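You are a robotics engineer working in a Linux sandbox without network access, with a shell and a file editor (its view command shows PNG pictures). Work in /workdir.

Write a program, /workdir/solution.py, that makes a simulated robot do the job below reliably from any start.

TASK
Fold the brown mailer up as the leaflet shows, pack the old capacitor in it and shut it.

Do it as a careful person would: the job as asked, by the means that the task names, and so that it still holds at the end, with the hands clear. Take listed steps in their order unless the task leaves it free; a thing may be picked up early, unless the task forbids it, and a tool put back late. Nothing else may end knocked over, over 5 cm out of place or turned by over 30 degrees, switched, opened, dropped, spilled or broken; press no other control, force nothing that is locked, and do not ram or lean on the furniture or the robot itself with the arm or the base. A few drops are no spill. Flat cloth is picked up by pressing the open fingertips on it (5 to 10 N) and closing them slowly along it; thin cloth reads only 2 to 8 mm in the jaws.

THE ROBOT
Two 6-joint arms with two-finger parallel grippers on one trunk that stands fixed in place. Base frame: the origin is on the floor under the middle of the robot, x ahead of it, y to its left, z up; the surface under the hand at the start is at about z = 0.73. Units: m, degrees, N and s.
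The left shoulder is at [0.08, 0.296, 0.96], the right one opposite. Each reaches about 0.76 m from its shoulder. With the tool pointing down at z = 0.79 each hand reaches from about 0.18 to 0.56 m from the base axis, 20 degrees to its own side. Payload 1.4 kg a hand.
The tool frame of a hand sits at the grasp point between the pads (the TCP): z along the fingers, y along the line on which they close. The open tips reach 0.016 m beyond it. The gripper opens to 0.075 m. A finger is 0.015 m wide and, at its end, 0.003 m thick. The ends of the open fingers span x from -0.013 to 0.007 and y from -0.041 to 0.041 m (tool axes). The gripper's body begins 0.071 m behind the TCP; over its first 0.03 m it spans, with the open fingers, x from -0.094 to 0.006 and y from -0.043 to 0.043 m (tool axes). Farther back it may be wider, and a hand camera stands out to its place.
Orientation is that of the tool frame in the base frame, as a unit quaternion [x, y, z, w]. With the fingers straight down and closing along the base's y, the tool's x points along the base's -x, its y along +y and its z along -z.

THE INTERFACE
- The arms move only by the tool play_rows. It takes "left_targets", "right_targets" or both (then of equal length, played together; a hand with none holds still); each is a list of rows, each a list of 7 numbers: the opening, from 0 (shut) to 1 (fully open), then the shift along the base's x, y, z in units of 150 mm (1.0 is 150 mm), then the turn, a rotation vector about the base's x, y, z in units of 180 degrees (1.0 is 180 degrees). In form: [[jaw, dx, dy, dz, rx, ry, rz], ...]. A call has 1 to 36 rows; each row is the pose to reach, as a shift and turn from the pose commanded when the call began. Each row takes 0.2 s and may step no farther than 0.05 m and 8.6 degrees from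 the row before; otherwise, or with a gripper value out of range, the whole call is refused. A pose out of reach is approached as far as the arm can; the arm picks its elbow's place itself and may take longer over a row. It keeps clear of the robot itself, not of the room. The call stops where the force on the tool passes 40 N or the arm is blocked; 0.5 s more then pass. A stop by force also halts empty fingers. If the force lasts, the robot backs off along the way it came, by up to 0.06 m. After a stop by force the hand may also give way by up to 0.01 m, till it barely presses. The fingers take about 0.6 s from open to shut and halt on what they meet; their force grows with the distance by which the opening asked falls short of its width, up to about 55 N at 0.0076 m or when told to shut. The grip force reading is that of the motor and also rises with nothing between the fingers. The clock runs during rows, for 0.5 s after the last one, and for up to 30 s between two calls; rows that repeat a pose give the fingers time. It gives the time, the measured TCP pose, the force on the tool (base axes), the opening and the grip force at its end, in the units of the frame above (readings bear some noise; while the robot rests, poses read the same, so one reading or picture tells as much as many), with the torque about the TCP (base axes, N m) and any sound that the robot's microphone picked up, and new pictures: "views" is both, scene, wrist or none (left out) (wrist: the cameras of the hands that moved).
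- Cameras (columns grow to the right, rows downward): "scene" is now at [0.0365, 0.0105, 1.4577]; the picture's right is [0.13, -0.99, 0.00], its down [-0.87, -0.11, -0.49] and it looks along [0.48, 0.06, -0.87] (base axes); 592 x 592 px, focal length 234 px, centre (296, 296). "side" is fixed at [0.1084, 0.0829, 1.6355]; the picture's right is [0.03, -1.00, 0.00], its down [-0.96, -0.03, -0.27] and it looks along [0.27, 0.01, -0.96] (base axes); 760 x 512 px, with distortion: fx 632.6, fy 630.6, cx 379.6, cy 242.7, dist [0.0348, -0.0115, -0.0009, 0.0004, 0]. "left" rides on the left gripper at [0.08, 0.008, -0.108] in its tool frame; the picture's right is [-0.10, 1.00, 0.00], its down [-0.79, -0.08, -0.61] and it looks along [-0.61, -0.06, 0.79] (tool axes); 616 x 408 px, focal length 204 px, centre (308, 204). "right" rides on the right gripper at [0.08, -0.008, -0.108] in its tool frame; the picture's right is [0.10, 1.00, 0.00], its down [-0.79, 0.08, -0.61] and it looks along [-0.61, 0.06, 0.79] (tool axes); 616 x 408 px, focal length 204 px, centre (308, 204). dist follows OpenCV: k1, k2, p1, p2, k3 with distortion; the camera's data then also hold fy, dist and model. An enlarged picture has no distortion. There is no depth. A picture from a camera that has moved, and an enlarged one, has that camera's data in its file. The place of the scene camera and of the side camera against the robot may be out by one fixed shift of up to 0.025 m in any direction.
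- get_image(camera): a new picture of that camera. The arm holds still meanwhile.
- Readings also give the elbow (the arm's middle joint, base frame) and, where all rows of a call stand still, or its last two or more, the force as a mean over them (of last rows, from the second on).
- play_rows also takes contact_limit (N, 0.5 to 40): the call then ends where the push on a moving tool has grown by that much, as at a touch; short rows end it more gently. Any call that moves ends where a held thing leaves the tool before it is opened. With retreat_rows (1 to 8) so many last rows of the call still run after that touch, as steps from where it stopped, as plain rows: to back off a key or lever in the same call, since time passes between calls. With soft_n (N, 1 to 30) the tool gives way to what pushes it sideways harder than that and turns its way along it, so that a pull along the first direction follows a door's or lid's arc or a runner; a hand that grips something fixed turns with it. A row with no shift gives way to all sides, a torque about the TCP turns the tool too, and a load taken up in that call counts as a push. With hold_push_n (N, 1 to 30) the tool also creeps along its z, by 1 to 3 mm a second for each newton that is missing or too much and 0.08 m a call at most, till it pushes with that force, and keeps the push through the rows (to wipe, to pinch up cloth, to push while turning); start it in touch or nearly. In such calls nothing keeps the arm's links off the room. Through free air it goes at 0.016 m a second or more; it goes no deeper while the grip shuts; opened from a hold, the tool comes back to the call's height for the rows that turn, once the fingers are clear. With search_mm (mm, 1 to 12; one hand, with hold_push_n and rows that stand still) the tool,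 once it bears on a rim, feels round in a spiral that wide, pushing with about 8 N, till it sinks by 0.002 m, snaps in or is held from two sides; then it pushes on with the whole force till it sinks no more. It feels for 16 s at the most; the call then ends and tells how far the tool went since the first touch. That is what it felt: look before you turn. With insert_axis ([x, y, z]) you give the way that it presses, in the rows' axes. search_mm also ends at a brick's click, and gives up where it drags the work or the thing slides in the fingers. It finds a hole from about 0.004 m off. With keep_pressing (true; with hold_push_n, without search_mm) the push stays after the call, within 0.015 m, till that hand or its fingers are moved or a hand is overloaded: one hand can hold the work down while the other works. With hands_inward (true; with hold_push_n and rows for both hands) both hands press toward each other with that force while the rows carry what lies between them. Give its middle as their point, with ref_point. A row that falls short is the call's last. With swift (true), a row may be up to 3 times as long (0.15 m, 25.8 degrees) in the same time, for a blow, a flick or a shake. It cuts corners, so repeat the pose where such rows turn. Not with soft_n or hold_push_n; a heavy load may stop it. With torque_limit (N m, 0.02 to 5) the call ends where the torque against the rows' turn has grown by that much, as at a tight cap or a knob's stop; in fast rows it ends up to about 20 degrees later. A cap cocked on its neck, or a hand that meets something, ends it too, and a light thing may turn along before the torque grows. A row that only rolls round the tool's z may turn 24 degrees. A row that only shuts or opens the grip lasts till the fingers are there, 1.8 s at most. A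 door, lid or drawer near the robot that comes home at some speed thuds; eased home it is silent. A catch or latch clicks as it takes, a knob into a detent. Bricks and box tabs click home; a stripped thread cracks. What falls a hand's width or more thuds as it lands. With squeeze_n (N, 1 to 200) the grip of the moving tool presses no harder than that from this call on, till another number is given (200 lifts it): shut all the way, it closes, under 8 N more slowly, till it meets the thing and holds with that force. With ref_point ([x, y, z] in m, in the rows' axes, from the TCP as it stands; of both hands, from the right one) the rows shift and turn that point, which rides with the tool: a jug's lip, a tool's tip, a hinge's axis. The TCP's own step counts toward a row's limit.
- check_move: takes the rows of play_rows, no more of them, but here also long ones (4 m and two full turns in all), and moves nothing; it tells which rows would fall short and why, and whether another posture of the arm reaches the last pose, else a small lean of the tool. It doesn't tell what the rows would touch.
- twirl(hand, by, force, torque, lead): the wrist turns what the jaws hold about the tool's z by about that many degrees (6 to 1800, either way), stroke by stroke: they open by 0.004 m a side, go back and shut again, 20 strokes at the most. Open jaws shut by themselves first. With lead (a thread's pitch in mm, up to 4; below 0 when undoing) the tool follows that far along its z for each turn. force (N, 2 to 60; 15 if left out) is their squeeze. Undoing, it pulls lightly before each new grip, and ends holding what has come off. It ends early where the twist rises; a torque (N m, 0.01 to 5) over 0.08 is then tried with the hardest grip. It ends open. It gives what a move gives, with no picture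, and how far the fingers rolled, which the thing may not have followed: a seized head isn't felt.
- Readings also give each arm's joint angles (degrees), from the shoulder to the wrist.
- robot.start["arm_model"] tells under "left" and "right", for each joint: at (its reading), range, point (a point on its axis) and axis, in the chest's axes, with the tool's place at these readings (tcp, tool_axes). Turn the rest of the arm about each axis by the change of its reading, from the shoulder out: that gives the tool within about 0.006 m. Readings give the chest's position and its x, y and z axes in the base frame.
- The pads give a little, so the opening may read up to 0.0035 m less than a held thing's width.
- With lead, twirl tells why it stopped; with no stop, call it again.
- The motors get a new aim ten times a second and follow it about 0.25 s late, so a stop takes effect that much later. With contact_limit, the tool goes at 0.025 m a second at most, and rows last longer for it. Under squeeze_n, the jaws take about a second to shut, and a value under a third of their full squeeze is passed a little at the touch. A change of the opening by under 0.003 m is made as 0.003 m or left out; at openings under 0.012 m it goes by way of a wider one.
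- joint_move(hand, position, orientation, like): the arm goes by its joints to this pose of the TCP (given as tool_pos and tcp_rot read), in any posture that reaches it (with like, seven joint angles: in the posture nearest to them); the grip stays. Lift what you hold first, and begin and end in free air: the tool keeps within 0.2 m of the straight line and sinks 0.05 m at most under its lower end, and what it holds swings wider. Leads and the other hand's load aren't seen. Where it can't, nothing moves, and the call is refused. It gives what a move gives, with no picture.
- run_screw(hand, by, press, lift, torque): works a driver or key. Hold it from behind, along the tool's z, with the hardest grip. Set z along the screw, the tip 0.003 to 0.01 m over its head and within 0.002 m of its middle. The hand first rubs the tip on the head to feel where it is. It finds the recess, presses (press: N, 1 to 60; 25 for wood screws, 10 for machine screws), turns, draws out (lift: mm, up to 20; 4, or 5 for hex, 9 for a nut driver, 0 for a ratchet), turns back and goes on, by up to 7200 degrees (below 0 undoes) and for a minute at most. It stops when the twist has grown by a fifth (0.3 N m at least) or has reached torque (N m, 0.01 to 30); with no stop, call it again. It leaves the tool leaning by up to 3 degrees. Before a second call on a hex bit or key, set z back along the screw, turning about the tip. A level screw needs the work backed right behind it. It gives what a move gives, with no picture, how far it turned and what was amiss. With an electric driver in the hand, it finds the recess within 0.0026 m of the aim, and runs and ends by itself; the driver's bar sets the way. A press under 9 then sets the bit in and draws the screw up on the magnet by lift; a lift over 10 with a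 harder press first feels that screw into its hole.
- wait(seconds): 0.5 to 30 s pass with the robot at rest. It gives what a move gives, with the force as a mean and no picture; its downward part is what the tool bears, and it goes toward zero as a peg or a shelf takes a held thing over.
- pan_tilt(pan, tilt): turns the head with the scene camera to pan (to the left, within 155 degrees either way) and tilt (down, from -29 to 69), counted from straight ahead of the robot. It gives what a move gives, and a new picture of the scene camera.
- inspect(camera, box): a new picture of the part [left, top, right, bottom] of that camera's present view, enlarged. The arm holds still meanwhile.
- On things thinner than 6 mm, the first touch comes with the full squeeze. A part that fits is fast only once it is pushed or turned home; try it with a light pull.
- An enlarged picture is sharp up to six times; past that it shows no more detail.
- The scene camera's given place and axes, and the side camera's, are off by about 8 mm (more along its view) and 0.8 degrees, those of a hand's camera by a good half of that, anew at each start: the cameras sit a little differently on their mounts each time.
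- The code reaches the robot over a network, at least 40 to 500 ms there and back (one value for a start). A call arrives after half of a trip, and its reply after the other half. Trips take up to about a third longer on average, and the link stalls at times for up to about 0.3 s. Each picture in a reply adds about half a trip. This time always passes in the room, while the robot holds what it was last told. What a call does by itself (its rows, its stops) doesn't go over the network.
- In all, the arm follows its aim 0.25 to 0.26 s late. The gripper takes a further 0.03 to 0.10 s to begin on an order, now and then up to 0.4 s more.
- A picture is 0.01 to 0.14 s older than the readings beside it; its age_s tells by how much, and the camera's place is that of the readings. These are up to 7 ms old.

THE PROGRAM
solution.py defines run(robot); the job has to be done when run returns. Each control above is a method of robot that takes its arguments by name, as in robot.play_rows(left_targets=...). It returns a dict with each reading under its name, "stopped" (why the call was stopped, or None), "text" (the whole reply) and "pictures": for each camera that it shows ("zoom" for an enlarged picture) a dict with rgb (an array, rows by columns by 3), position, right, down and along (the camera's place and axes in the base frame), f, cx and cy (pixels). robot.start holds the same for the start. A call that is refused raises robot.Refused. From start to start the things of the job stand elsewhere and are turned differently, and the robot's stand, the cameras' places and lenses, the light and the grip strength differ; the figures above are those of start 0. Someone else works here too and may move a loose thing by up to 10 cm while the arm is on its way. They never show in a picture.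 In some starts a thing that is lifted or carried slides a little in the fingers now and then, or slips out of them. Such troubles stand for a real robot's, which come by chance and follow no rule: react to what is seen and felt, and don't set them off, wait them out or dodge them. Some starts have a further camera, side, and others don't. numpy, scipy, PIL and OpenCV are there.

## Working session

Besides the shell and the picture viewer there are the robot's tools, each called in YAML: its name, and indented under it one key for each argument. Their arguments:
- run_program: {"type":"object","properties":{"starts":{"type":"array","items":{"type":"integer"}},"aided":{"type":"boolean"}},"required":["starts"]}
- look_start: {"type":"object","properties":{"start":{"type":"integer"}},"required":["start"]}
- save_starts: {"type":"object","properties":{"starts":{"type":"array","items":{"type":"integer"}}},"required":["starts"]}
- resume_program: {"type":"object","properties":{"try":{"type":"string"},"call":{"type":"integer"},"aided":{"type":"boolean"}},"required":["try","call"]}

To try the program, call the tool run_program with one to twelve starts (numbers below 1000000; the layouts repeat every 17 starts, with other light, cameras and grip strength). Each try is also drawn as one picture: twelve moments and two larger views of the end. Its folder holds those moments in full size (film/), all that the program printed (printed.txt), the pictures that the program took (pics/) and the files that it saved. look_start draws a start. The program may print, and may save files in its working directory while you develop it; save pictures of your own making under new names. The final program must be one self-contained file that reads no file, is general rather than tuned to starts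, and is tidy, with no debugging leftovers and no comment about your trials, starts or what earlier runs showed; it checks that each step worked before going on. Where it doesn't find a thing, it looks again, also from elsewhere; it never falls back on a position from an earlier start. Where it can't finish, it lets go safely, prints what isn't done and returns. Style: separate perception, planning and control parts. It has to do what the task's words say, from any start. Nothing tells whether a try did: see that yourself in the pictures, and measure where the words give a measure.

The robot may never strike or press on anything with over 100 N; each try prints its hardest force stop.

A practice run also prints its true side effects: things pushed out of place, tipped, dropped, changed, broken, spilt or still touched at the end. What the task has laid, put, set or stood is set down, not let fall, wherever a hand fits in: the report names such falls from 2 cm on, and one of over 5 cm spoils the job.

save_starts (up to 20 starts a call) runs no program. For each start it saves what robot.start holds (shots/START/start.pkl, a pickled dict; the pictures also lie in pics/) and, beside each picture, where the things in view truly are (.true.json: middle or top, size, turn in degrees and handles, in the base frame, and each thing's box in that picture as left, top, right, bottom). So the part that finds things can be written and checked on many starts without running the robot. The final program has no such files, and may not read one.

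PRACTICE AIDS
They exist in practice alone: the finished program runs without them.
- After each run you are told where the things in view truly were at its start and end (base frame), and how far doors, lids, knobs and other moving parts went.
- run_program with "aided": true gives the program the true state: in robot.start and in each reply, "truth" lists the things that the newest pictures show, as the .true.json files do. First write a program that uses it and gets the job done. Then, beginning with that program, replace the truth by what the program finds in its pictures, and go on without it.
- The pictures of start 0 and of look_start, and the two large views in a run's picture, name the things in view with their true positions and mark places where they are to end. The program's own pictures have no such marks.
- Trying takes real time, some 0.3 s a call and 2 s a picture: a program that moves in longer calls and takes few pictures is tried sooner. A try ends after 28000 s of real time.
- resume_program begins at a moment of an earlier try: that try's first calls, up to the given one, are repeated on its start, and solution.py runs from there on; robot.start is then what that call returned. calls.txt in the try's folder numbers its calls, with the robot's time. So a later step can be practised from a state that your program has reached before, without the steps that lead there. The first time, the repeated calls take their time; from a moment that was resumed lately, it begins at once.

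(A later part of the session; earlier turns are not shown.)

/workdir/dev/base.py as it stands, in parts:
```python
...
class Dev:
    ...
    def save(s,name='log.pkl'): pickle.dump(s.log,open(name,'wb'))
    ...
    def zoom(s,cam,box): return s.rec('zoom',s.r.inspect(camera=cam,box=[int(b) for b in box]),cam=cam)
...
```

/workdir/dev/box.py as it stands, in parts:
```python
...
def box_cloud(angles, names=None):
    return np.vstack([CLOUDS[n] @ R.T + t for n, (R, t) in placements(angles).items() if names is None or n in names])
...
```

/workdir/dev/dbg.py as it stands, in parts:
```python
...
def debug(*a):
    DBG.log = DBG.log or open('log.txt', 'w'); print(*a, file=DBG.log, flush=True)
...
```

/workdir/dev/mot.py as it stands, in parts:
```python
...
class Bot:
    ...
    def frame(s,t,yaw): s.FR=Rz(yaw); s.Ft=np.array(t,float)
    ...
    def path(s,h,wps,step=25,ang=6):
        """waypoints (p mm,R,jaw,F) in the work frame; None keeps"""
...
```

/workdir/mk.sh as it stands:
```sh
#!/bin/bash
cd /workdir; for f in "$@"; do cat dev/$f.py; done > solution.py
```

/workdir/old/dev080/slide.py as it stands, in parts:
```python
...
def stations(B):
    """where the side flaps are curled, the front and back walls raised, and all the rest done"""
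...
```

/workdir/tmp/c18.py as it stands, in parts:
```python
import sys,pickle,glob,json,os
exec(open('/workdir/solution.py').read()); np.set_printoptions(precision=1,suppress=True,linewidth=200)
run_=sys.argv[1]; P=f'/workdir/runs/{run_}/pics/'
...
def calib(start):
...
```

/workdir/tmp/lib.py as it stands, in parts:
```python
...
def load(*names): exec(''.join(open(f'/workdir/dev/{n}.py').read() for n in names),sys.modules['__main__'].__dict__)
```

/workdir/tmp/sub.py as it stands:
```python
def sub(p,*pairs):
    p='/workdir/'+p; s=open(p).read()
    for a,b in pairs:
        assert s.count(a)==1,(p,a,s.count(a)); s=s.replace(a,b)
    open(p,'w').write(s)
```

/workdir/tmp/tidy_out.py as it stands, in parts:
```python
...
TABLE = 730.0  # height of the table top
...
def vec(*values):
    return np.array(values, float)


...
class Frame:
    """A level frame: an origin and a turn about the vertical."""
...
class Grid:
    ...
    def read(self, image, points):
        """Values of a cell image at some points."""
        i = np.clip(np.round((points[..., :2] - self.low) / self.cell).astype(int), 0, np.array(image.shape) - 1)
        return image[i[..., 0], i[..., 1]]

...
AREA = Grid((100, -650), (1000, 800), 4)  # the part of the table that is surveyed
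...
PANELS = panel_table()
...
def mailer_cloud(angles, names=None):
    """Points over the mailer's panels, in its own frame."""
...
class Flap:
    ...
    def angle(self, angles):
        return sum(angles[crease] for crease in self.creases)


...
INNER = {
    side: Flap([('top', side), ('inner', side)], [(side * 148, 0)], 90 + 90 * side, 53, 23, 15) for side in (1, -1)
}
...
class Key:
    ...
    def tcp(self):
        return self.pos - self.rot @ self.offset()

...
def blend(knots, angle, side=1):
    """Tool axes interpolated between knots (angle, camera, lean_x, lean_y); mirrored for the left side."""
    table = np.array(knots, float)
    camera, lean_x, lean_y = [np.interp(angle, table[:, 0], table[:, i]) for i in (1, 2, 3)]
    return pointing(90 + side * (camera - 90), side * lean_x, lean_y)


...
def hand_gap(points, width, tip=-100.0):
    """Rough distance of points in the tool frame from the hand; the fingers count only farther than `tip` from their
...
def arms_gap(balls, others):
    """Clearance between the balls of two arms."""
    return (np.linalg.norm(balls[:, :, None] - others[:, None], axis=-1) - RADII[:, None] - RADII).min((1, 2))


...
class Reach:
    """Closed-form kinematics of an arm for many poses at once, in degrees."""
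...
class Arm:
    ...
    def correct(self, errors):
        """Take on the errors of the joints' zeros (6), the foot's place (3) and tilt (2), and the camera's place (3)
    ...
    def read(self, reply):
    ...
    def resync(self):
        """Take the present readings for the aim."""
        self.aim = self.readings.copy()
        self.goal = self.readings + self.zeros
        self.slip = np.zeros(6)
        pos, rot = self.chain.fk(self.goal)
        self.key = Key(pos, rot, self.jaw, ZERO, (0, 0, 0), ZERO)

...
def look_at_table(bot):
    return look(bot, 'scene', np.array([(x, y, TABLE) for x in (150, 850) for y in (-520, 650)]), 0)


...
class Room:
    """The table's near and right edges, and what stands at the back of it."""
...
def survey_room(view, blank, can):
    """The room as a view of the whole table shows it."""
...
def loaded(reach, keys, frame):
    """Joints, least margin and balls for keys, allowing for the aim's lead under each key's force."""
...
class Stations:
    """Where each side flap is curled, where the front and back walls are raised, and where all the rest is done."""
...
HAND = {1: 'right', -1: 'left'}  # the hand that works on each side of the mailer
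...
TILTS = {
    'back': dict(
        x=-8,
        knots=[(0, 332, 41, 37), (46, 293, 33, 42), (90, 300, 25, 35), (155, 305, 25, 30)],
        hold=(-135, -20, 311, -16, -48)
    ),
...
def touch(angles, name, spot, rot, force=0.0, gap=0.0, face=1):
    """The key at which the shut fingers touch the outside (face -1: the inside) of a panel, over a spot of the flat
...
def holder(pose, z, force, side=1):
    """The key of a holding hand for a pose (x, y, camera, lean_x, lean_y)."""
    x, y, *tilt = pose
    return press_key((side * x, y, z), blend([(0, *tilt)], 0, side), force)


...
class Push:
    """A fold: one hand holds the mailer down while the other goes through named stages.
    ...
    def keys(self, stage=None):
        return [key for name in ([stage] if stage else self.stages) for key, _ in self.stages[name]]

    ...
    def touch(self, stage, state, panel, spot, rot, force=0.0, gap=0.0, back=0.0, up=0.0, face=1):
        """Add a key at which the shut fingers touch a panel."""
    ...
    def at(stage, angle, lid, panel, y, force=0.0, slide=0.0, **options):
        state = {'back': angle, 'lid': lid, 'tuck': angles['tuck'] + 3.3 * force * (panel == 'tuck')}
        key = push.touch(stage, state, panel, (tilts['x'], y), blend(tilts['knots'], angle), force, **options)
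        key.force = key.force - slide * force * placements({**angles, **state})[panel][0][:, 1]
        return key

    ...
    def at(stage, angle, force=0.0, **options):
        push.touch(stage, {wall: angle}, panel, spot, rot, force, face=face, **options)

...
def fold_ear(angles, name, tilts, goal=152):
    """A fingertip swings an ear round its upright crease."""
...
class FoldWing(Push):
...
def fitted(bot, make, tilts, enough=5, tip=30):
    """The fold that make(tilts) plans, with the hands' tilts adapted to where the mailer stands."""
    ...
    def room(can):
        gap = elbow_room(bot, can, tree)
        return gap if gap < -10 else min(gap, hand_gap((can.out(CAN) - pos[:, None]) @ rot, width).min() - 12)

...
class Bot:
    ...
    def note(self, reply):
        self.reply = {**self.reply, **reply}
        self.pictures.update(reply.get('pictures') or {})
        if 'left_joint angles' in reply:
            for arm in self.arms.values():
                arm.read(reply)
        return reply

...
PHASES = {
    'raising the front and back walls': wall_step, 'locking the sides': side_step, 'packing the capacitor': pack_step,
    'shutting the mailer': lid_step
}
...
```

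```bash
cd /workdir; python3 - <<'EOF'
from PIL import Image, ImageDraw
import glob,os,json
P='/workdir/runs/083_start120/pics/'
n=sorted(int(os.path.basename(f)[:3]) for f in glob.glob(P+'*zoom.png'))
cam={i:json.load(open(P+f'{i:03d}_zoom.json'))['position'][2]>1.4 for i in n}
ids=[b for a,b in zip(n,n[1:]) if cam[b] and not cam[a] and 70<b<330 and b-a<3]; print(ids)
W=Image.new('RGB',(1400,840))
for k,i in enumerate(ids[-15:]):
    im=Image.open(P+f'{i:03d}_zoom.png').convert('RGB'); im.thumbnail((280,280)); ImageDraw.Draw(im).text((3,3),str(i),fill='yellow'); W.paste(im,(280*(k%5),280*(k//5)))
W.save('/workdir/tmp/m.png')
EOF
sed -n '/^def fitted/,/return best/p' dev/ops.py
```

```text
[77, 99, 118, 136, 154, 171, 188, 204, 220, 236, 252, 266, 288, 306, 322]
def fitted(B, make, T, enough=5, tip=30):
    """the push with its hand tilts adapted to where the box stands"""
    P = make(T); meant = []; n = len(T['knots'])
    clouds = [c[c[:, 2] > 4] for stage in P.stages.values() for c in (box_cloud(a) for _, a in stage)]; swept = np.vstack([c[i % 3::3] for i, c in enumerate(clouds[::2])])
    def margin(x):
        P = make({**T, 'knots': np.array(T['knots']) + np.c_[np.zeros(n), x[:n]], 'hold': np.array(T['hold']) + np.r_[0, 0, x[n]]}); keys = P.keys()
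        _, m, C = loaded(B.A[P.hand].reach, keys, B.f); _, mh, H = loaded(B.A[P.other].reach, [P.hold, lifted(P.hold, 60)], B.f); table, body = room_gap(B.room, np.vstack([C, H]))
        box = [hand_gap((c - k.tcp()) @ k.R, k.w, tip).min(initial=99) for k, c in zip(keys, clouds)] + [hand_gap((swept - P.hold.tcp()) @ P.hold.R, 0, 16).min()]
        box = 1.5 * np.array(box); meant.append(np.maximum(0, enough + 2 - box))
        S = np.r_[m, mh, table - 8, (body - 30) / 2, box + meant[0], (arms_gap(C, H[:1]) - 35) / 2]
        return -(np.maximum(0, enough + 2 - S) ** 2).sum() - .002 * ((x / (2, 1, 1)) ** 2).sum(), S.min(), P
    x = np.zeros((n + 1, 3)); best = margin(x)
    for size in (8, 8, 4, 4):
        for i in np.ndindex(*x.shape):
            for sign in (1, -1):
                if best[1] >= enough: break
                y = x.copy(); y[i] += sign * size * (2 if i[1] == 0 else 1); trial = margin(y)
                if trial[0] > best[0]: x, best = y, trial; break
    debug(f'  fitted {best[1]:.0f}', x.astype(int).tolist() if x.any() else '')
    return best[2]
```

View /workdir/tmp/m.png

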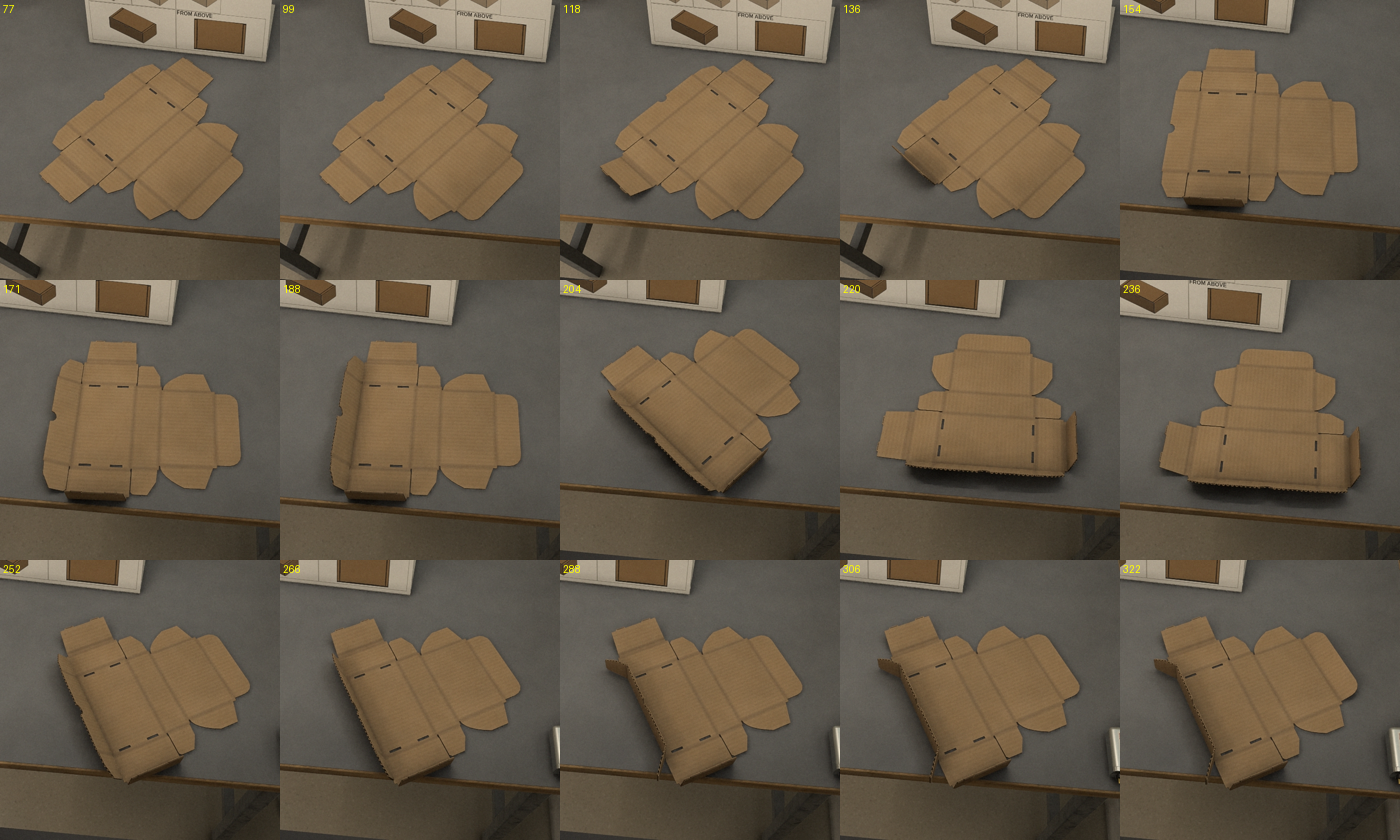

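```bash
cd /workdir; cp -r dev old/dev083; PYTHONPATH=tmp python3 - <<'EOF'
from sub import sub
sub('dev/ops.py',("; swept = np.vstack([c[i % 3::3] for i, c in enumerate(clouds[::2])])\n","; swept = np.vstack([c[i % 3::3] for i, c in enumerate(clouds[::2])])\n    curled = box_cloud(P.angles, [('inner', 1), ('inner', -1)])\n"),
("S = np.r_[m, mh, table - 8, (body - 30) / 2, box + meant[0],","past = [enough + hand_gap((curled - k.tcp()) @ k.R, k.w).min() for k in keys if not B.packed]\n        S = np.r_[m, mh, table - 8, (body - 30) / 2, box + meant[0], past,"))
EOF
python3 tidy.py tmp/tidy_out.py; cd tmp; sed -i "s#open('/workdir/solution.py')#open(os.environ.get('SOL','/workdir/solution.py'))#" c18.py; cat > c19.py <<'EOF'
exec(open('c18.py').read())
B=calib(120); o,y,A=pickle.load(open('s120.pkl','rb')); B.mailer=Frame(o,y); B.can=Frame(vec(362,-301,TABLE),-179); B.room=Room(300,-330,AREA.x>720)
for side in (1,-1):
  for kind in ('front ear','back ear'):
    for inner in (30,55,65,81,92):
        ang={**A,('inner',side):inner,(kind,side):-35}; got={}
        def make(t): got['t']=t; p=fold_ear(ang,(kind,side),t); p.t=t; return p
        p=fitted(B,make,TILTS[kind]); ks=[ka for st in p.stages.values() for ka in st]
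        g=[hand_gap((mailer_cloud(a,[('inner',side)])-k.tcp())@k.rot,0).min() for k,a in ks]
        rest=min(hand_gap((mailer_cloud(a,[n for n in PANELS if n not in (('inner',side),(kind,side))])-k.tcp())@k.rot,0).min() for k,a in ks)
        _,m,C=loaded(B.arms[p.hand].reach,p.keys(),B.mailer); _,mh,H=loaded(B.arms[p.other].reach,[p.hold],B.mailer)
        print(side,kind,inner,'gap',round(min(g)),'at',int(np.argmin(g)),'rest',round(rest),'reach',round(m.min()),round(mh.min()),'arms',round(arms_gap(C,H).min()),(np.array(p.t['knots'])-TILTS[kind]['knots'])[:,1:].astype(int).tolist())
EOF
SOL=/workdir/tmp/tidy_out.py OMP_NUM_THREADS=1 python3 c19.py 083_start120
```

```text
3848 lines; longest 710 ; unused: ['run']
1 front ear 30 gap 14 at 6 rest 11 reach 15 25 arms 54 [[0, 0, 0], [0, 0, 0], [0, 0, 0]]
1 front ear 55 gap 1 at 15 rest 11 reach 15 25 arms 54 [[0, 0, 0], [0, 0, 0], [0, 0, 0]]
1 front ear 65 gap 12 at 15 rest 11 reach 20 25 arms 47 [[0, 0, 0], [16, -8, 0], [16, -8, 0]]
1 front ear 81 gap 7 at 7 rest 11 reach 20 25 arms 47 [[0, 0, 0], [16, -8, 0], [16, -8, 0]]
1 front ear 92 gap 3 at 8 rest 12 reach 19 25 arms 47 [[16, -8, -8], [16, -8, 0], [16, -8, 0]]
1 back ear 30 gap 14 at 4 rest 2 reach 19 29 arms 51 [[0, 0, 0], [0, 0, 0], [0, 0, 0]]
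1 back ear 55 gap 2 at 3 rest 2 reach 19 29 arms 51 [[0, 0, 0], [0, 0, 0], [0, 0, 0]]
1 back ear 65 gap 1 at 6 rest 6 reach 20 29 arms 51 [[0, 0, 8], [16, 0, 0], [0, 0, 0]]
1 back ear 81 gap -4 at 6 rest 6 reach 21 28 arms 50 [[0, 12, 20], [32, -16, 12], [0, 0, 0]]
1 back ear 92 gap -4 at 7 rest 6 reach 27 29 arms 51 [[0, 0, 8], [24, -8, 12], [0, 0, 0]]
-1 front ear 30 gap 14 at 6 rest 11 reach 29 25 arms 48 [[0, 0, 0], [0, 0, 0], [0, 0, 0]]
-1 front ear 55 gap 1 at 15 rest 11 reach 29 25 arms 48 [[0, 0, 0], [0, 0, 0], [0, 0, 0]]
-1 front ear 65 gap 14 at 6 rest 11 reach 29 25 arms 48 [[0, 0, 0], [16, -8, 0], [16, -8, -8]]
-1 front ear 81 gap 7 at 7 rest 11 reach 29 25 arms 48 [[0, 0, 0], [16, -8, 0], [16, -8, -8]]
-1 front ear 92 gap 3 at 8 rest 13 reach 23 25 arms 48 [[16, -8, -8], [16, -8, 0], [16, -8, -8]]
-1 back ear 30 gap 14 at 4 rest 1 reach 22 31 arms 51 [[0, 0, 0], [0, 0, 0], [0, 0, 0]]
-1 back ear 55 gap 2 at 3 rest 1 reach 22 31 arms 51 [[0, 0, 0], [0, 0, 0], [0, 0, 0]]
-1 back ear 65 gap 0 at 6 rest 1 reach 19 31 arms 51 [[0, 0, 8], [0, 0, 0], [0, 0, 0]]
-1 back ear 81 gap -6 at 7 rest 1 reach 20 31 arms 51 [[0, 8, 4], [32, 0, 0], [0, 0, 0]]
-1 back ear 92 gap -4 at 7 rest 1 reach 19 31 arms 51 [[0, 0, 8], [32, -8, 8], [0, 0, 0]]
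```

```bash
cd /workdir; cp old/dev083/ops.py dev/ops.py; grep -n "def fold_ear" -A9 dev/ops.py | cut -c1-260; grep -n "def side_step" -A16 dev/job.py | cut -c1-260; grep -n "def pushing" -A3 dev/job.py | cut -c1-250; grep -n "^fold_ear\|^fitted\|^side_step\|^pushing" tidy_spec.txt; sed -n '318,326p' runs/083_start120/calls.txt; grep -n "inspect" runs/083_start120/calls.txt | awk '{print $1,$2}' | sed -n '85,125p' | cut -d: -f2 | tr '\n' ';'
```

```text
37:def fold_ear(A, name, T, goal=152):
38-    """a fingertip swings an ear round its upright crease"""
39-    kind, s = name; a = A[name]; rest = sprung(goal) + 3; P = Push(HAND[s], holder(T['hold'], 3, 14, s), A)
40-    def at(stage, t, load=0., **kw): P.touch(stage, {name: t}, name, (s * 129, 72 if kind == 'back ear' else -72), blend(T['knots'], t, s), 2 * load, **kw)
41-    at('in', a, gap=12, back=65); at('in', a, gap=12); at('in', a)
42-    for t in steps(a, goal, 15): at('push', t, min(1, .4 + (t - a) / 40))
43-    for t in steps(goal, rest, 20): at('out', t, .8 * (t - rest) / (goal - rest))
44-    at('out', rest, gap=12); at('out', rest, gap=12, back=65)
45-    return P
46-class FoldWing(Push):
43:def side_step(B):
44-    """the next step in folding in the ears and rolling the sides over them"""
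45-    A = B.angles; todo = [s for s in (1, -1) if not locked(A, s)]
46-    raised = any(A['outer', s] > 30 for s in todo)
47-    if not B.packed and not is_near(B.f, B.stations.rest, 30 if raised else 20, 9 if raised else 6): return bring(B, B.stations.rest)
48-    if not todo: return None
49-    for ear in EARS:
50-        if A[ear] < 72 and A['outer', ear[1]] < 30: return 'folding the ears', pushing(B, lambda T: fold_ear(A, ear, T), TILTS[ear[0]])
51-    for wall in ('front', 'back'):
52-        if not 79 < A[wall] < 89 and len(todo) == 2 and B.tries['setting the walls upright'] < 3 + 2 * B.tries['rolling the sides']: return 'setting the walls upright', pushing(B, lambda: nudge(A, wall))
53-    s = todo[0]
54-    if A['outer', s] < 30 and INNER[s].angle(A) < 85: return 'raising the sides', pushing(B, lambda: raise_side(A, s))
55-    return 'rolling the sides', pushing(B, lambda: RollSide(A, s))
56-def pack_step(B):
57-    if B.packed: return None
58-    return side_step(B) or ('packing the capacitor', lambda: pack(B))
59-def lid_step(B):
25:def pushing(B, make, T=None, **kw): return lambda: perform(B, fitted(B, make, T, **kw) if T else make())
26-def stroke(B, what, flap, goal=0):
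27-    """the step that bends a flap at the walls' station, or that first slides the mailer to where a hand reaches it"""
28-    if best_stroke(B, flap, B.f, goal > 150, clutter(B))[0] > -3.5: return what, lambda: curl(B, flap, goal)
250:fold_ear | P=push a=start t=angle | A fingertip swings an ear round its upright crease.
267:fitted | P=push n=count m mh=hold_margin C H=hold_balls S=margins k c=cloud a=angles x=change y=changed margin.m=reach_margin | The fold that make(tilts) plans, with the hands' tilts adapted to where the mailer stands.
342:pushing | kw=options | The action of a fold, fitted to the mailer's place if it has tilts.
347:side_step | | The next step in folding in the ears and rolling the sides over them.
318 744.7 s play_rows
319 748.1 s play_rows
320 750.6 s play_rows
321 752.0 s play_rows
322 753.6 s play_rows
323 758.7 s play_rows
324 760.1 s play_rows
325 761.5 s play_rows
326 764.9 s play_rows
258 594.6;259 595.5;260 596.2;261 597.8;263 602.7;273 627.9;274 628.8;275 629.5;276 631.3;278 636.1;299 692.6;300 693.3;301 694.0;302 696.0;304 705.1;312 731.6;313 732.4;314 733.1;315 735.0;317 741.0;331 778.6;332 779.5;333 780.2;334 782.1;336 786.4;351 828.9;352 829.6;353 830.3;354 832.2;356 837.4;370 874.9;371 875.6;372 876.3;373 878.0;375 882.5;390 926.2;391 927.0;392 927.8;393 929.5;395 934.1;407 969.3;
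```

```bash
cd /workdir; grep -n "^class Push" -A4 dev/push.py dev/ops.py | cut -c1-220; grep -n "^class Stations" -A12 dev/*.py | cut -c1-200 | head -16; sed -n '/^def run/,$p' dev/job.py; grep -n "def __init__(s, robot)" -A5 dev/core.py | cut -c1-420; grep -n "^Push" tidy_spec.txt
```

```text
dev/ops.py:1:class Push:
dev/ops.py-2-    """one hand (hold) presses the box on the table, the other goes through the stages; a stage is a list of (key, box angles)"""
dev/ops.py-3-    def __init__(s, hand, hold, angles): s.hand = hand; s.other = HANDS[hand == 'left']; s.hold = hold; s.angles = angles; s.stages = {}
dev/ops.py-4-    def keys(s, stage=None): return [key for name in ([stage] if stage else s.stages) for key, _ in s.stages[name]]
dev/ops.py-5-    def add(s, stage, key, state): s.stages.setdefault(stage, []).append((key, {**s.angles, **state}))
dev/slide.py:65:class Stations:
dev/slide.py-66-    """where each side flap is curled, where the front and back walls are raised, and where all the rest is done"""
dev/slide.py-67-    def __init__(s, B):
dev/slide.py-68-        s.room = room = B.room; s.y = max(0, room.right + 340); s.blank = outline({}); s.rest = Frame(vec(420, 0, TABLE), -90)
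dev/slide.py-69-        s.walls = s.wall_place(B, (FRONT, TUCK))
dev/slide.py-70-        score, place = s.curling_place(B, INNER.values()); s.curling = {flap: place if score > 5 else s.curling_place(B, [flap])[1] for flap in INNER.values()}
dev/slide.py-71-    def gap(s, f): return s.room.gap(f.out(s.blank)).min()
dev/slide.py-72-    def around(s, x, y, low, yaw, aside):
dev/slide.py-73-        return [Frame(vec(x + dx, y + dy, TABLE), yaw) for dx, dy in sorted(product(range(0, int(low - x) - 1, -15), aside), key=norm)]
dev/slide.py-74-    def wall_place(s, B, flaps, hard=False):
dev/slide.py-75-        x, y = max(s.room.near + 132, 388), s.y / 3 + 40
dev/slide.py-76-        def worth(f):
dev/slide.py-77-            spare = s.gap(f) - 20; return min(spare / 2, spare / 8, 1) - norm(f.t[:2] - (x, y)) / 30 + min(2, *(best_stroke(B, flap, f, hard)[0] for flap in flaps))
def run(robot):
    B = Bot(robot); todo = list(PHASES); debug_begin(B)
    try:
        insist(B, calibrate); insist(B, sense)
        while todo: work(B, PHASES[todo[0]]); todo.pop(0)
        report('The mailer is folded, packed and shut.')
    except (Failed, ValueError) as why:
        debug_error(); report(f"Not done: {', '.join(todo)} ({why})."); back_off(B)
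    finally: debug_end(B)
151:    def __init__(s, robot):
152-        s.r = robot; s.last = {}; s.A = {h: Arm(robot.start, h) for h in HANDS}; s.f = Frame(); s.pics = {}; s.note(robot.start)
153-        s.angles = dict.fromkeys(CREASES, 0.); s.loose = set(); s.can = s.lay = None; s.packed = False; s.room = Room(); s.lookouts = {}; s.head = s.stations = None; s.busy = s.carrier = 'right'; s.held = None; s.mishaps = []; s.slips = Counter(); s.tries = Counter(); s.cleared = s.picked = None
154-    def note(s, r):
155-        s.last = {**s.last, **r}; s.pics.update(r.get('pictures') or {})
156-        if 'left_joint angles' in r:
244:Push | | A fold: one hand holds the mailer down while the other goes through named stages.\n\nA stage is a list of (key, the creases' angles then), in the mailer's frame.
245:Push.keys | |
246:Push.add | |
247:Push.touch | | Add a key at which the shut fingers touch a panel.
```

```bash
cd /workdir; PYTHONPATH=tmp python3 - <<'EOF'
from sub import sub
sub('dev/ops.py',("s.angles = angles; s.stages = {}\n","s.angles = angles; s.stages = {}; s.shun = []\n"),
("P = Push(HAND[s], holder(T['hold'], 3, 14, s), A)\n    def at(stage, t, load=0., **kw): P.touch(stage, {name: t}, name, (s * 129, 72 if kind == 'back ear' else -72), blend(T['knots'], t, s), 2 * load, **kw)",
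 "P = Push(HAND[s], holder(T['hold'], 3, 14, s), A); F = 2 if a < 40 else 3\n    if kind == 'front ear': P.shun = [('inner', s)]\n    def at(stage, t, load=0., **kw): P.touch(stage, {name: t}, name, (s * 129, 72 if kind == 'back ear' else -72), blend(T['knots'], t, s), F * load, **kw)"),
("S = np.r_[m, mh, table - 8, (body - 30) / 2, box + meant[0],","past = [hand_gap((c - k.tcp()) @ k.R, k.w).min() + 2 for c in shunned for k in keys]\n        S = np.r_[m, mh, table - 8, (body - 30) / 2, box + meant[0], past,"),
("for i, c in enumerate(clouds[::2])])\n","for i, c in enumerate(clouds[::2])])\n    shunned = [box_cloud(P.angles, [name]) for name in P.shun]\n"))
sub('dev/job.py',("if A['outer', s] < 30 and INNER[s].angle(A) < 85:","if A['outer', s] < (30 if INNER[s].angle(A) < 85 else 8):"))
sub('tidy_spec.txt',("A stage is a list of (key, the creases' angles then), in the mailer's frame.","A stage is a list of (key, the creases' angles then), in the mailer's frame. The hand is to keep off the panels named in `shun`."),
("| A fingertip swings an ear round its upright crease.","| A fingertip swings an ear round its upright crease; an ear that has sprung back too far is pushed harder."))
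EOF
python3 tidy.py tmp/tidy_out.py; cd tmp; sed -i 's/(30,55,65,81,92)/(30,45,55,65,81,92)/; s/for kind in (.front ear.,.back ear.)/for kind in ("front ear",)/' c19.py; echo "pickle.dump(dict(errors=B.errors,head=B.head),open('cal120.pkl','wb'))" >> c19.py;  SOL=/workdir/tmp/tidy_out.py OMP_NUM_THREADS=1 python3 c19.py 083_start120
cd ..; cat > dev/res120.py <<'EOF'
_Bot = Bot
class Stub: start = pickle.load(open('/workdir/shots/120/start.pkl', 'rb'))
def Bot(robot):
    B = _Bot(Stub); B.r = robot; B.note({k: v for k, v in robot.start.items() if k != 'pictures'}); return B
def calibrate(B):
    cal = pickle.load(open('/workdir/tmp/cal120.pkl', 'rb')); o, y, A = pickle.load(open('/workdir/tmp/s120.pkl', 'rb')); B.head = cal['head']
    for h, a in B.A.items(): a.correct(cal['errors'][h]); a.reach = Reach(a); a.resync(); a.adrift = True; a.jaw = 14.
    B.f = Frame(o, y); B.angles = {**A, ('front ear', 1): -37.}; B.loose = {('front ear', 1), ('inner', 1)}; B.can = Frame(vec(362, -301, TABLE), -179); B.lay = B.can.t
    B.room = survey_room(look_at_table(B), B.f, B.can); debug('room', B.room.near, B.room.right); B.room = Room(B.room.near, B.room.right, AREA.x > 720); B.stations = Stations.__new__(Stations); B.stations.rest = Frame(vec(420, 0, TABLE), -90)
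PHASES.pop('raising the front and back walls')
EOF
./mk.sh core box see survey plan shape crease slide push can ops calib sense job dbg res120; python3 -c "exec(open('solution.py').read())"; sed -n '367,370p' runs/083_start120/calls.txt
```

```text
3853 lines; longest 710 ; unused: ['run']
1 front ear 30 gap 14 at 6 rest 11 reach 15 25 arms 54 [[0, 0, 0], [0, 0, 0], [0, 0, 0]]
1 front ear 45 gap 7 at 14 rest 11 reach 15 25 arms 54 [[0, 0, 0], [0, 0, 0], [0, 0, 0]]
1 front ear 55 gap 4 at 15 rest 11 reach 20 25 arms 66 [[0, 0, 0], [16, -8, 0], [16, 0, 0]]
1 front ear 65 gap 12 at 15 rest 11 reach 20 25 arms 47 [[0, 0, 0], [16, -8, 0], [16, -8, 0]]
1 front ear 81 gap 7 at 15 rest 13 reach 20 25 arms 47 [[16, -8, 8], [16, -8, 0], [16, -8, 0]]
1 front ear 92 gap 4 at 15 rest 12 reach 20 25 arms 55 [[16, -16, -8], [16, -8, 0], [16, -8, -8]]
-1 front ear 30 gap 14 at 6 rest 11 reach 29 25 arms 48 [[0, 0, 0], [0, 0, 0], [0, 0, 0]]
-1 front ear 45 gap 7 at 14 rest 11 reach 29 25 arms 48 [[0, 0, 0], [0, 0, 0], [0, 0, 0]]
-1 front ear 55 gap 4 at 15 rest 11 reach 29 25 arms 60 [[0, 0, 0], [16, 0, 0], [16, 0, 0]]
-1 front ear 65 gap 14 at 6 rest 11 reach 21 25 arms 48 [[0, 0, 0], [16, -8, -8], [16, -8, -8]]
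-1 front ear 81 gap 7 at 7 rest 13 reach 29 25 arms 48 [[16, -8, 8], [16, -8, 0], [16, -8, -8]]
-1 front ear 92 gap 3 at 8 rest 13 reach 23 25 arms 48 [[16, -8, -8], [16, -8, 0], [16, -8, -8]]
367 868.6 s play_rows
368 872.9 s play_rows
369 874.3 s wait
370 874.9 s inspect
```

resume_program:
  try: "083_start120"
  call: 369
  aided: true

```text
start 120: the program ran to its end; ended at 1488 s after 289 calls; force stops 0; side effects: none; picture: runs/085_start120/film.png
truly, at the start (base frame, m): brown mailer middle [0.527, 0.273, 0.731], turned 144.0 degrees; old capacitor middle [0.43, -0.101, 0.746], turned -170.0 degrees; brown mailer inside top [0.525, 0.27, 0.733], turned 144.0 degrees; brown mailer right lid wing middle [0.353, 0.202, 0.731], turned to 0.0 degrees (shut 90.0, open 0.0); brown mailer right back ear middle [0.39, 0.275, 0.731], turned to 0.0 degrees (shut 90.0, open 0.0); brown mailer right inner wall middle [0.384, 0.375, 0.731], turned to 0.0 degrees (shut 90.0, open 0.0); brown mailer right wall top middle [0.407, 0.359, 0.731], turned to 0.0 degrees (shut 90.0, open 0.0); brown mailer right outer wall middle [0.431, 0.342, 0.731], turned to -0.0 degrees (shut 90.0, open 0.0); brown mailer lid middle [0.435, 0.145, 0.731], turned to -0.0 degrees (shut 90.0, open 0.0); brown mailer back wall middle [0.481, 0.208, 0.731], turned to -0.0 degrees (shut 90.0, open 0.0); brown mailer tuck flap middle [0.392, 0.085, 0.731], turned to -0.0 degrees (shut 90.0, open 0.0); brown mailer right front ear middle [0.481, 0.402, 0.731], turned to -0.0 degrees (shut 90.0, open 0.0); brown mailer front wall middle [0.573, 0.337, 0.731], turned to 0.0 degrees (shut 90.0, open 0.0); brown mailer left lid wing middle [0.516, 0.085, 0.731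], turned to 0.0 degrees (shut 90.0, open 0.0); brown mailer left back ear middle [0.574, 0.143, 0.731], turned to 0.0 degrees (shut 90.0, open 0.0); brown mailer left outer wall middle [0.624, 0.203, 0.731], turned to -0.0 degrees (shut 90.0, open 0.0)
truly, at the end (base frame, m): brown mailer middle [0.421, -0.004, 0.731], turned -101.0 degrees; old capacitor middle [0.416, -0.012, 0.749], turned -103.0 degrees; brown mailer inside top [0.425, -0.005, 0.733], turned -101.0 degrees; brown mailer right wall top middle [0.403, -0.093, 0.782], turned to 89.0 degrees (shut 90.0, open 0.0); brown mailer left wall top middle [0.438, 0.084, 0.783], turned to 80.5 degrees (shut 90.0, open 0.0); brown mailer right outer wall middle [0.403, -0.096, 0.757], turned to 89.4 degrees (shut 90.0, open 0.0); brown mailer right lid wing middle [0.405, -0.085, 0.762], turned to 90.1 degrees (shut 90.0, open 0.0); brown mailer right back ear middle [0.433, -0.099, 0.755], turned to 89.5 degrees (shut 90.0, open 0.0); brown mailer right inner wall middle [0.404, -0.089, 0.758], turned to 90.2 degrees (shut 90.0, open 0.0); brown mailer right front ear middle [0.373, -0.087, 0.756], turned to 89.5 degrees (shut 90.0, open 0.0); brown mailer left front ear middle [0.408, 0.09, 0.756], turned to 89.5 degrees (shut 90.0, open 0.0); brown mailer left outer wall middle [0.439, 0.087, 0.757], turned to 89.5 degrees (shut 90.0, open 0.0); brown mailer left lid wing middle [0.437, 0.076, 0.762], turned to 89.3 degrees (shut 90.0, open 0.0); brown mailer left inner wall middle [0.437, 0.08, 0.759], turned to 98.6 degrees (shut 90.0, open 0.0); brown mailer left back ear middle [0.468, 0.078, 0.755], turned to 89.5 degrees (shut 90.0, open 0.0); brown mailer lid middle [0.421, -0.004, 0.78], turned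 to 91.5 degrees (shut 90.0, open 0.0)
truly, parts that move: brown mailer right lid wing turns from 90 (shut) to 0 (open) degrees: 0 at the start, 0 to 167.8 on the way, 90.1 at the end; brown mailer right back ear turns from 90 (shut) to 0 (open) degrees: 0 at the start, -47.2 to 167.7 on the way, 89.5 at the end; brown mailer right inner wall turns from 90 (shut) to 0 (open) degrees: 0 at the start, -0.1 to 138.3 on the way, 90.2 at the end; brown mailer right wall top turns from 90 (shut) to 0 (open) degrees: 0 at the start, -1.4 to 90.5 on the way, 89 at the end; brown mailer right outer wall turns from 90 (shut) to 0 (open) degrees: -0 at the start, -0.1 to 90.7 on the way, 89.4 at the end; brown mailer lid turns from 90 (shut) to 0 (open) degrees: -0 at the start, -22.8 to 91.5 on the way, 91.5 at the end; brown mailer back wall turns from 90 (shut) to 0 (open) degrees: -0 at the start, -0 to 154.4 on the way, 91.1 at the end; brown mailer tuck flap turns from 90 (shut) to 0 (open) degrees: -0 at the start, -0 to 110.9 on the way, 88 at the end
Trouble in raising the sides: right hand out of reach, approached as far as the arm can: row 1 (row 1: the arm would meet the other arm; short by 0.026 m and 7.
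The right hand takes another way out: right hand out of reach, approached as far as the arm can: row 1 (row 1: the arm would meet the other arm; short by 0.03 m
The right hand takes another way out: right hand out of reach, approached as far as the arm can: row 1 (row 1: the arm would meet the other arm; short by 0.026 
The right hand takes another way out: right hand out of reach, approached as far as the arm can: row 1 (row 1: the arm would meet the other arm; short by 0.026 
The left hand takes another way out: left hand out of reach, approached as far as the arm can: row 1 (row 1: the arm would meet the other arm; short by 0.035 m 
The left hand takes another way out: left hand out of reach, approached as far as the arm can: row 1 (row 1: the arm would meet the other arm; short by 0.037 m 
The left hand takes another way out: left hand out of reach, approached as far as the arm can: row 1 (row 1: the arm would meet the other arm; short by 0.035 m 
The mailer is folded, packed and shut.
t 1485 real 2103 dict_values([1, 1, 2, 2, 1, 2, 1, 1]) fw=88 bw=91 l=92 tf=87 rfe=90 rbe=90 row=90 rwt=90 riw=90 rlw=94 lfe=90 lbe=90 low=89 lwt=90 liw=90 llw=89
```

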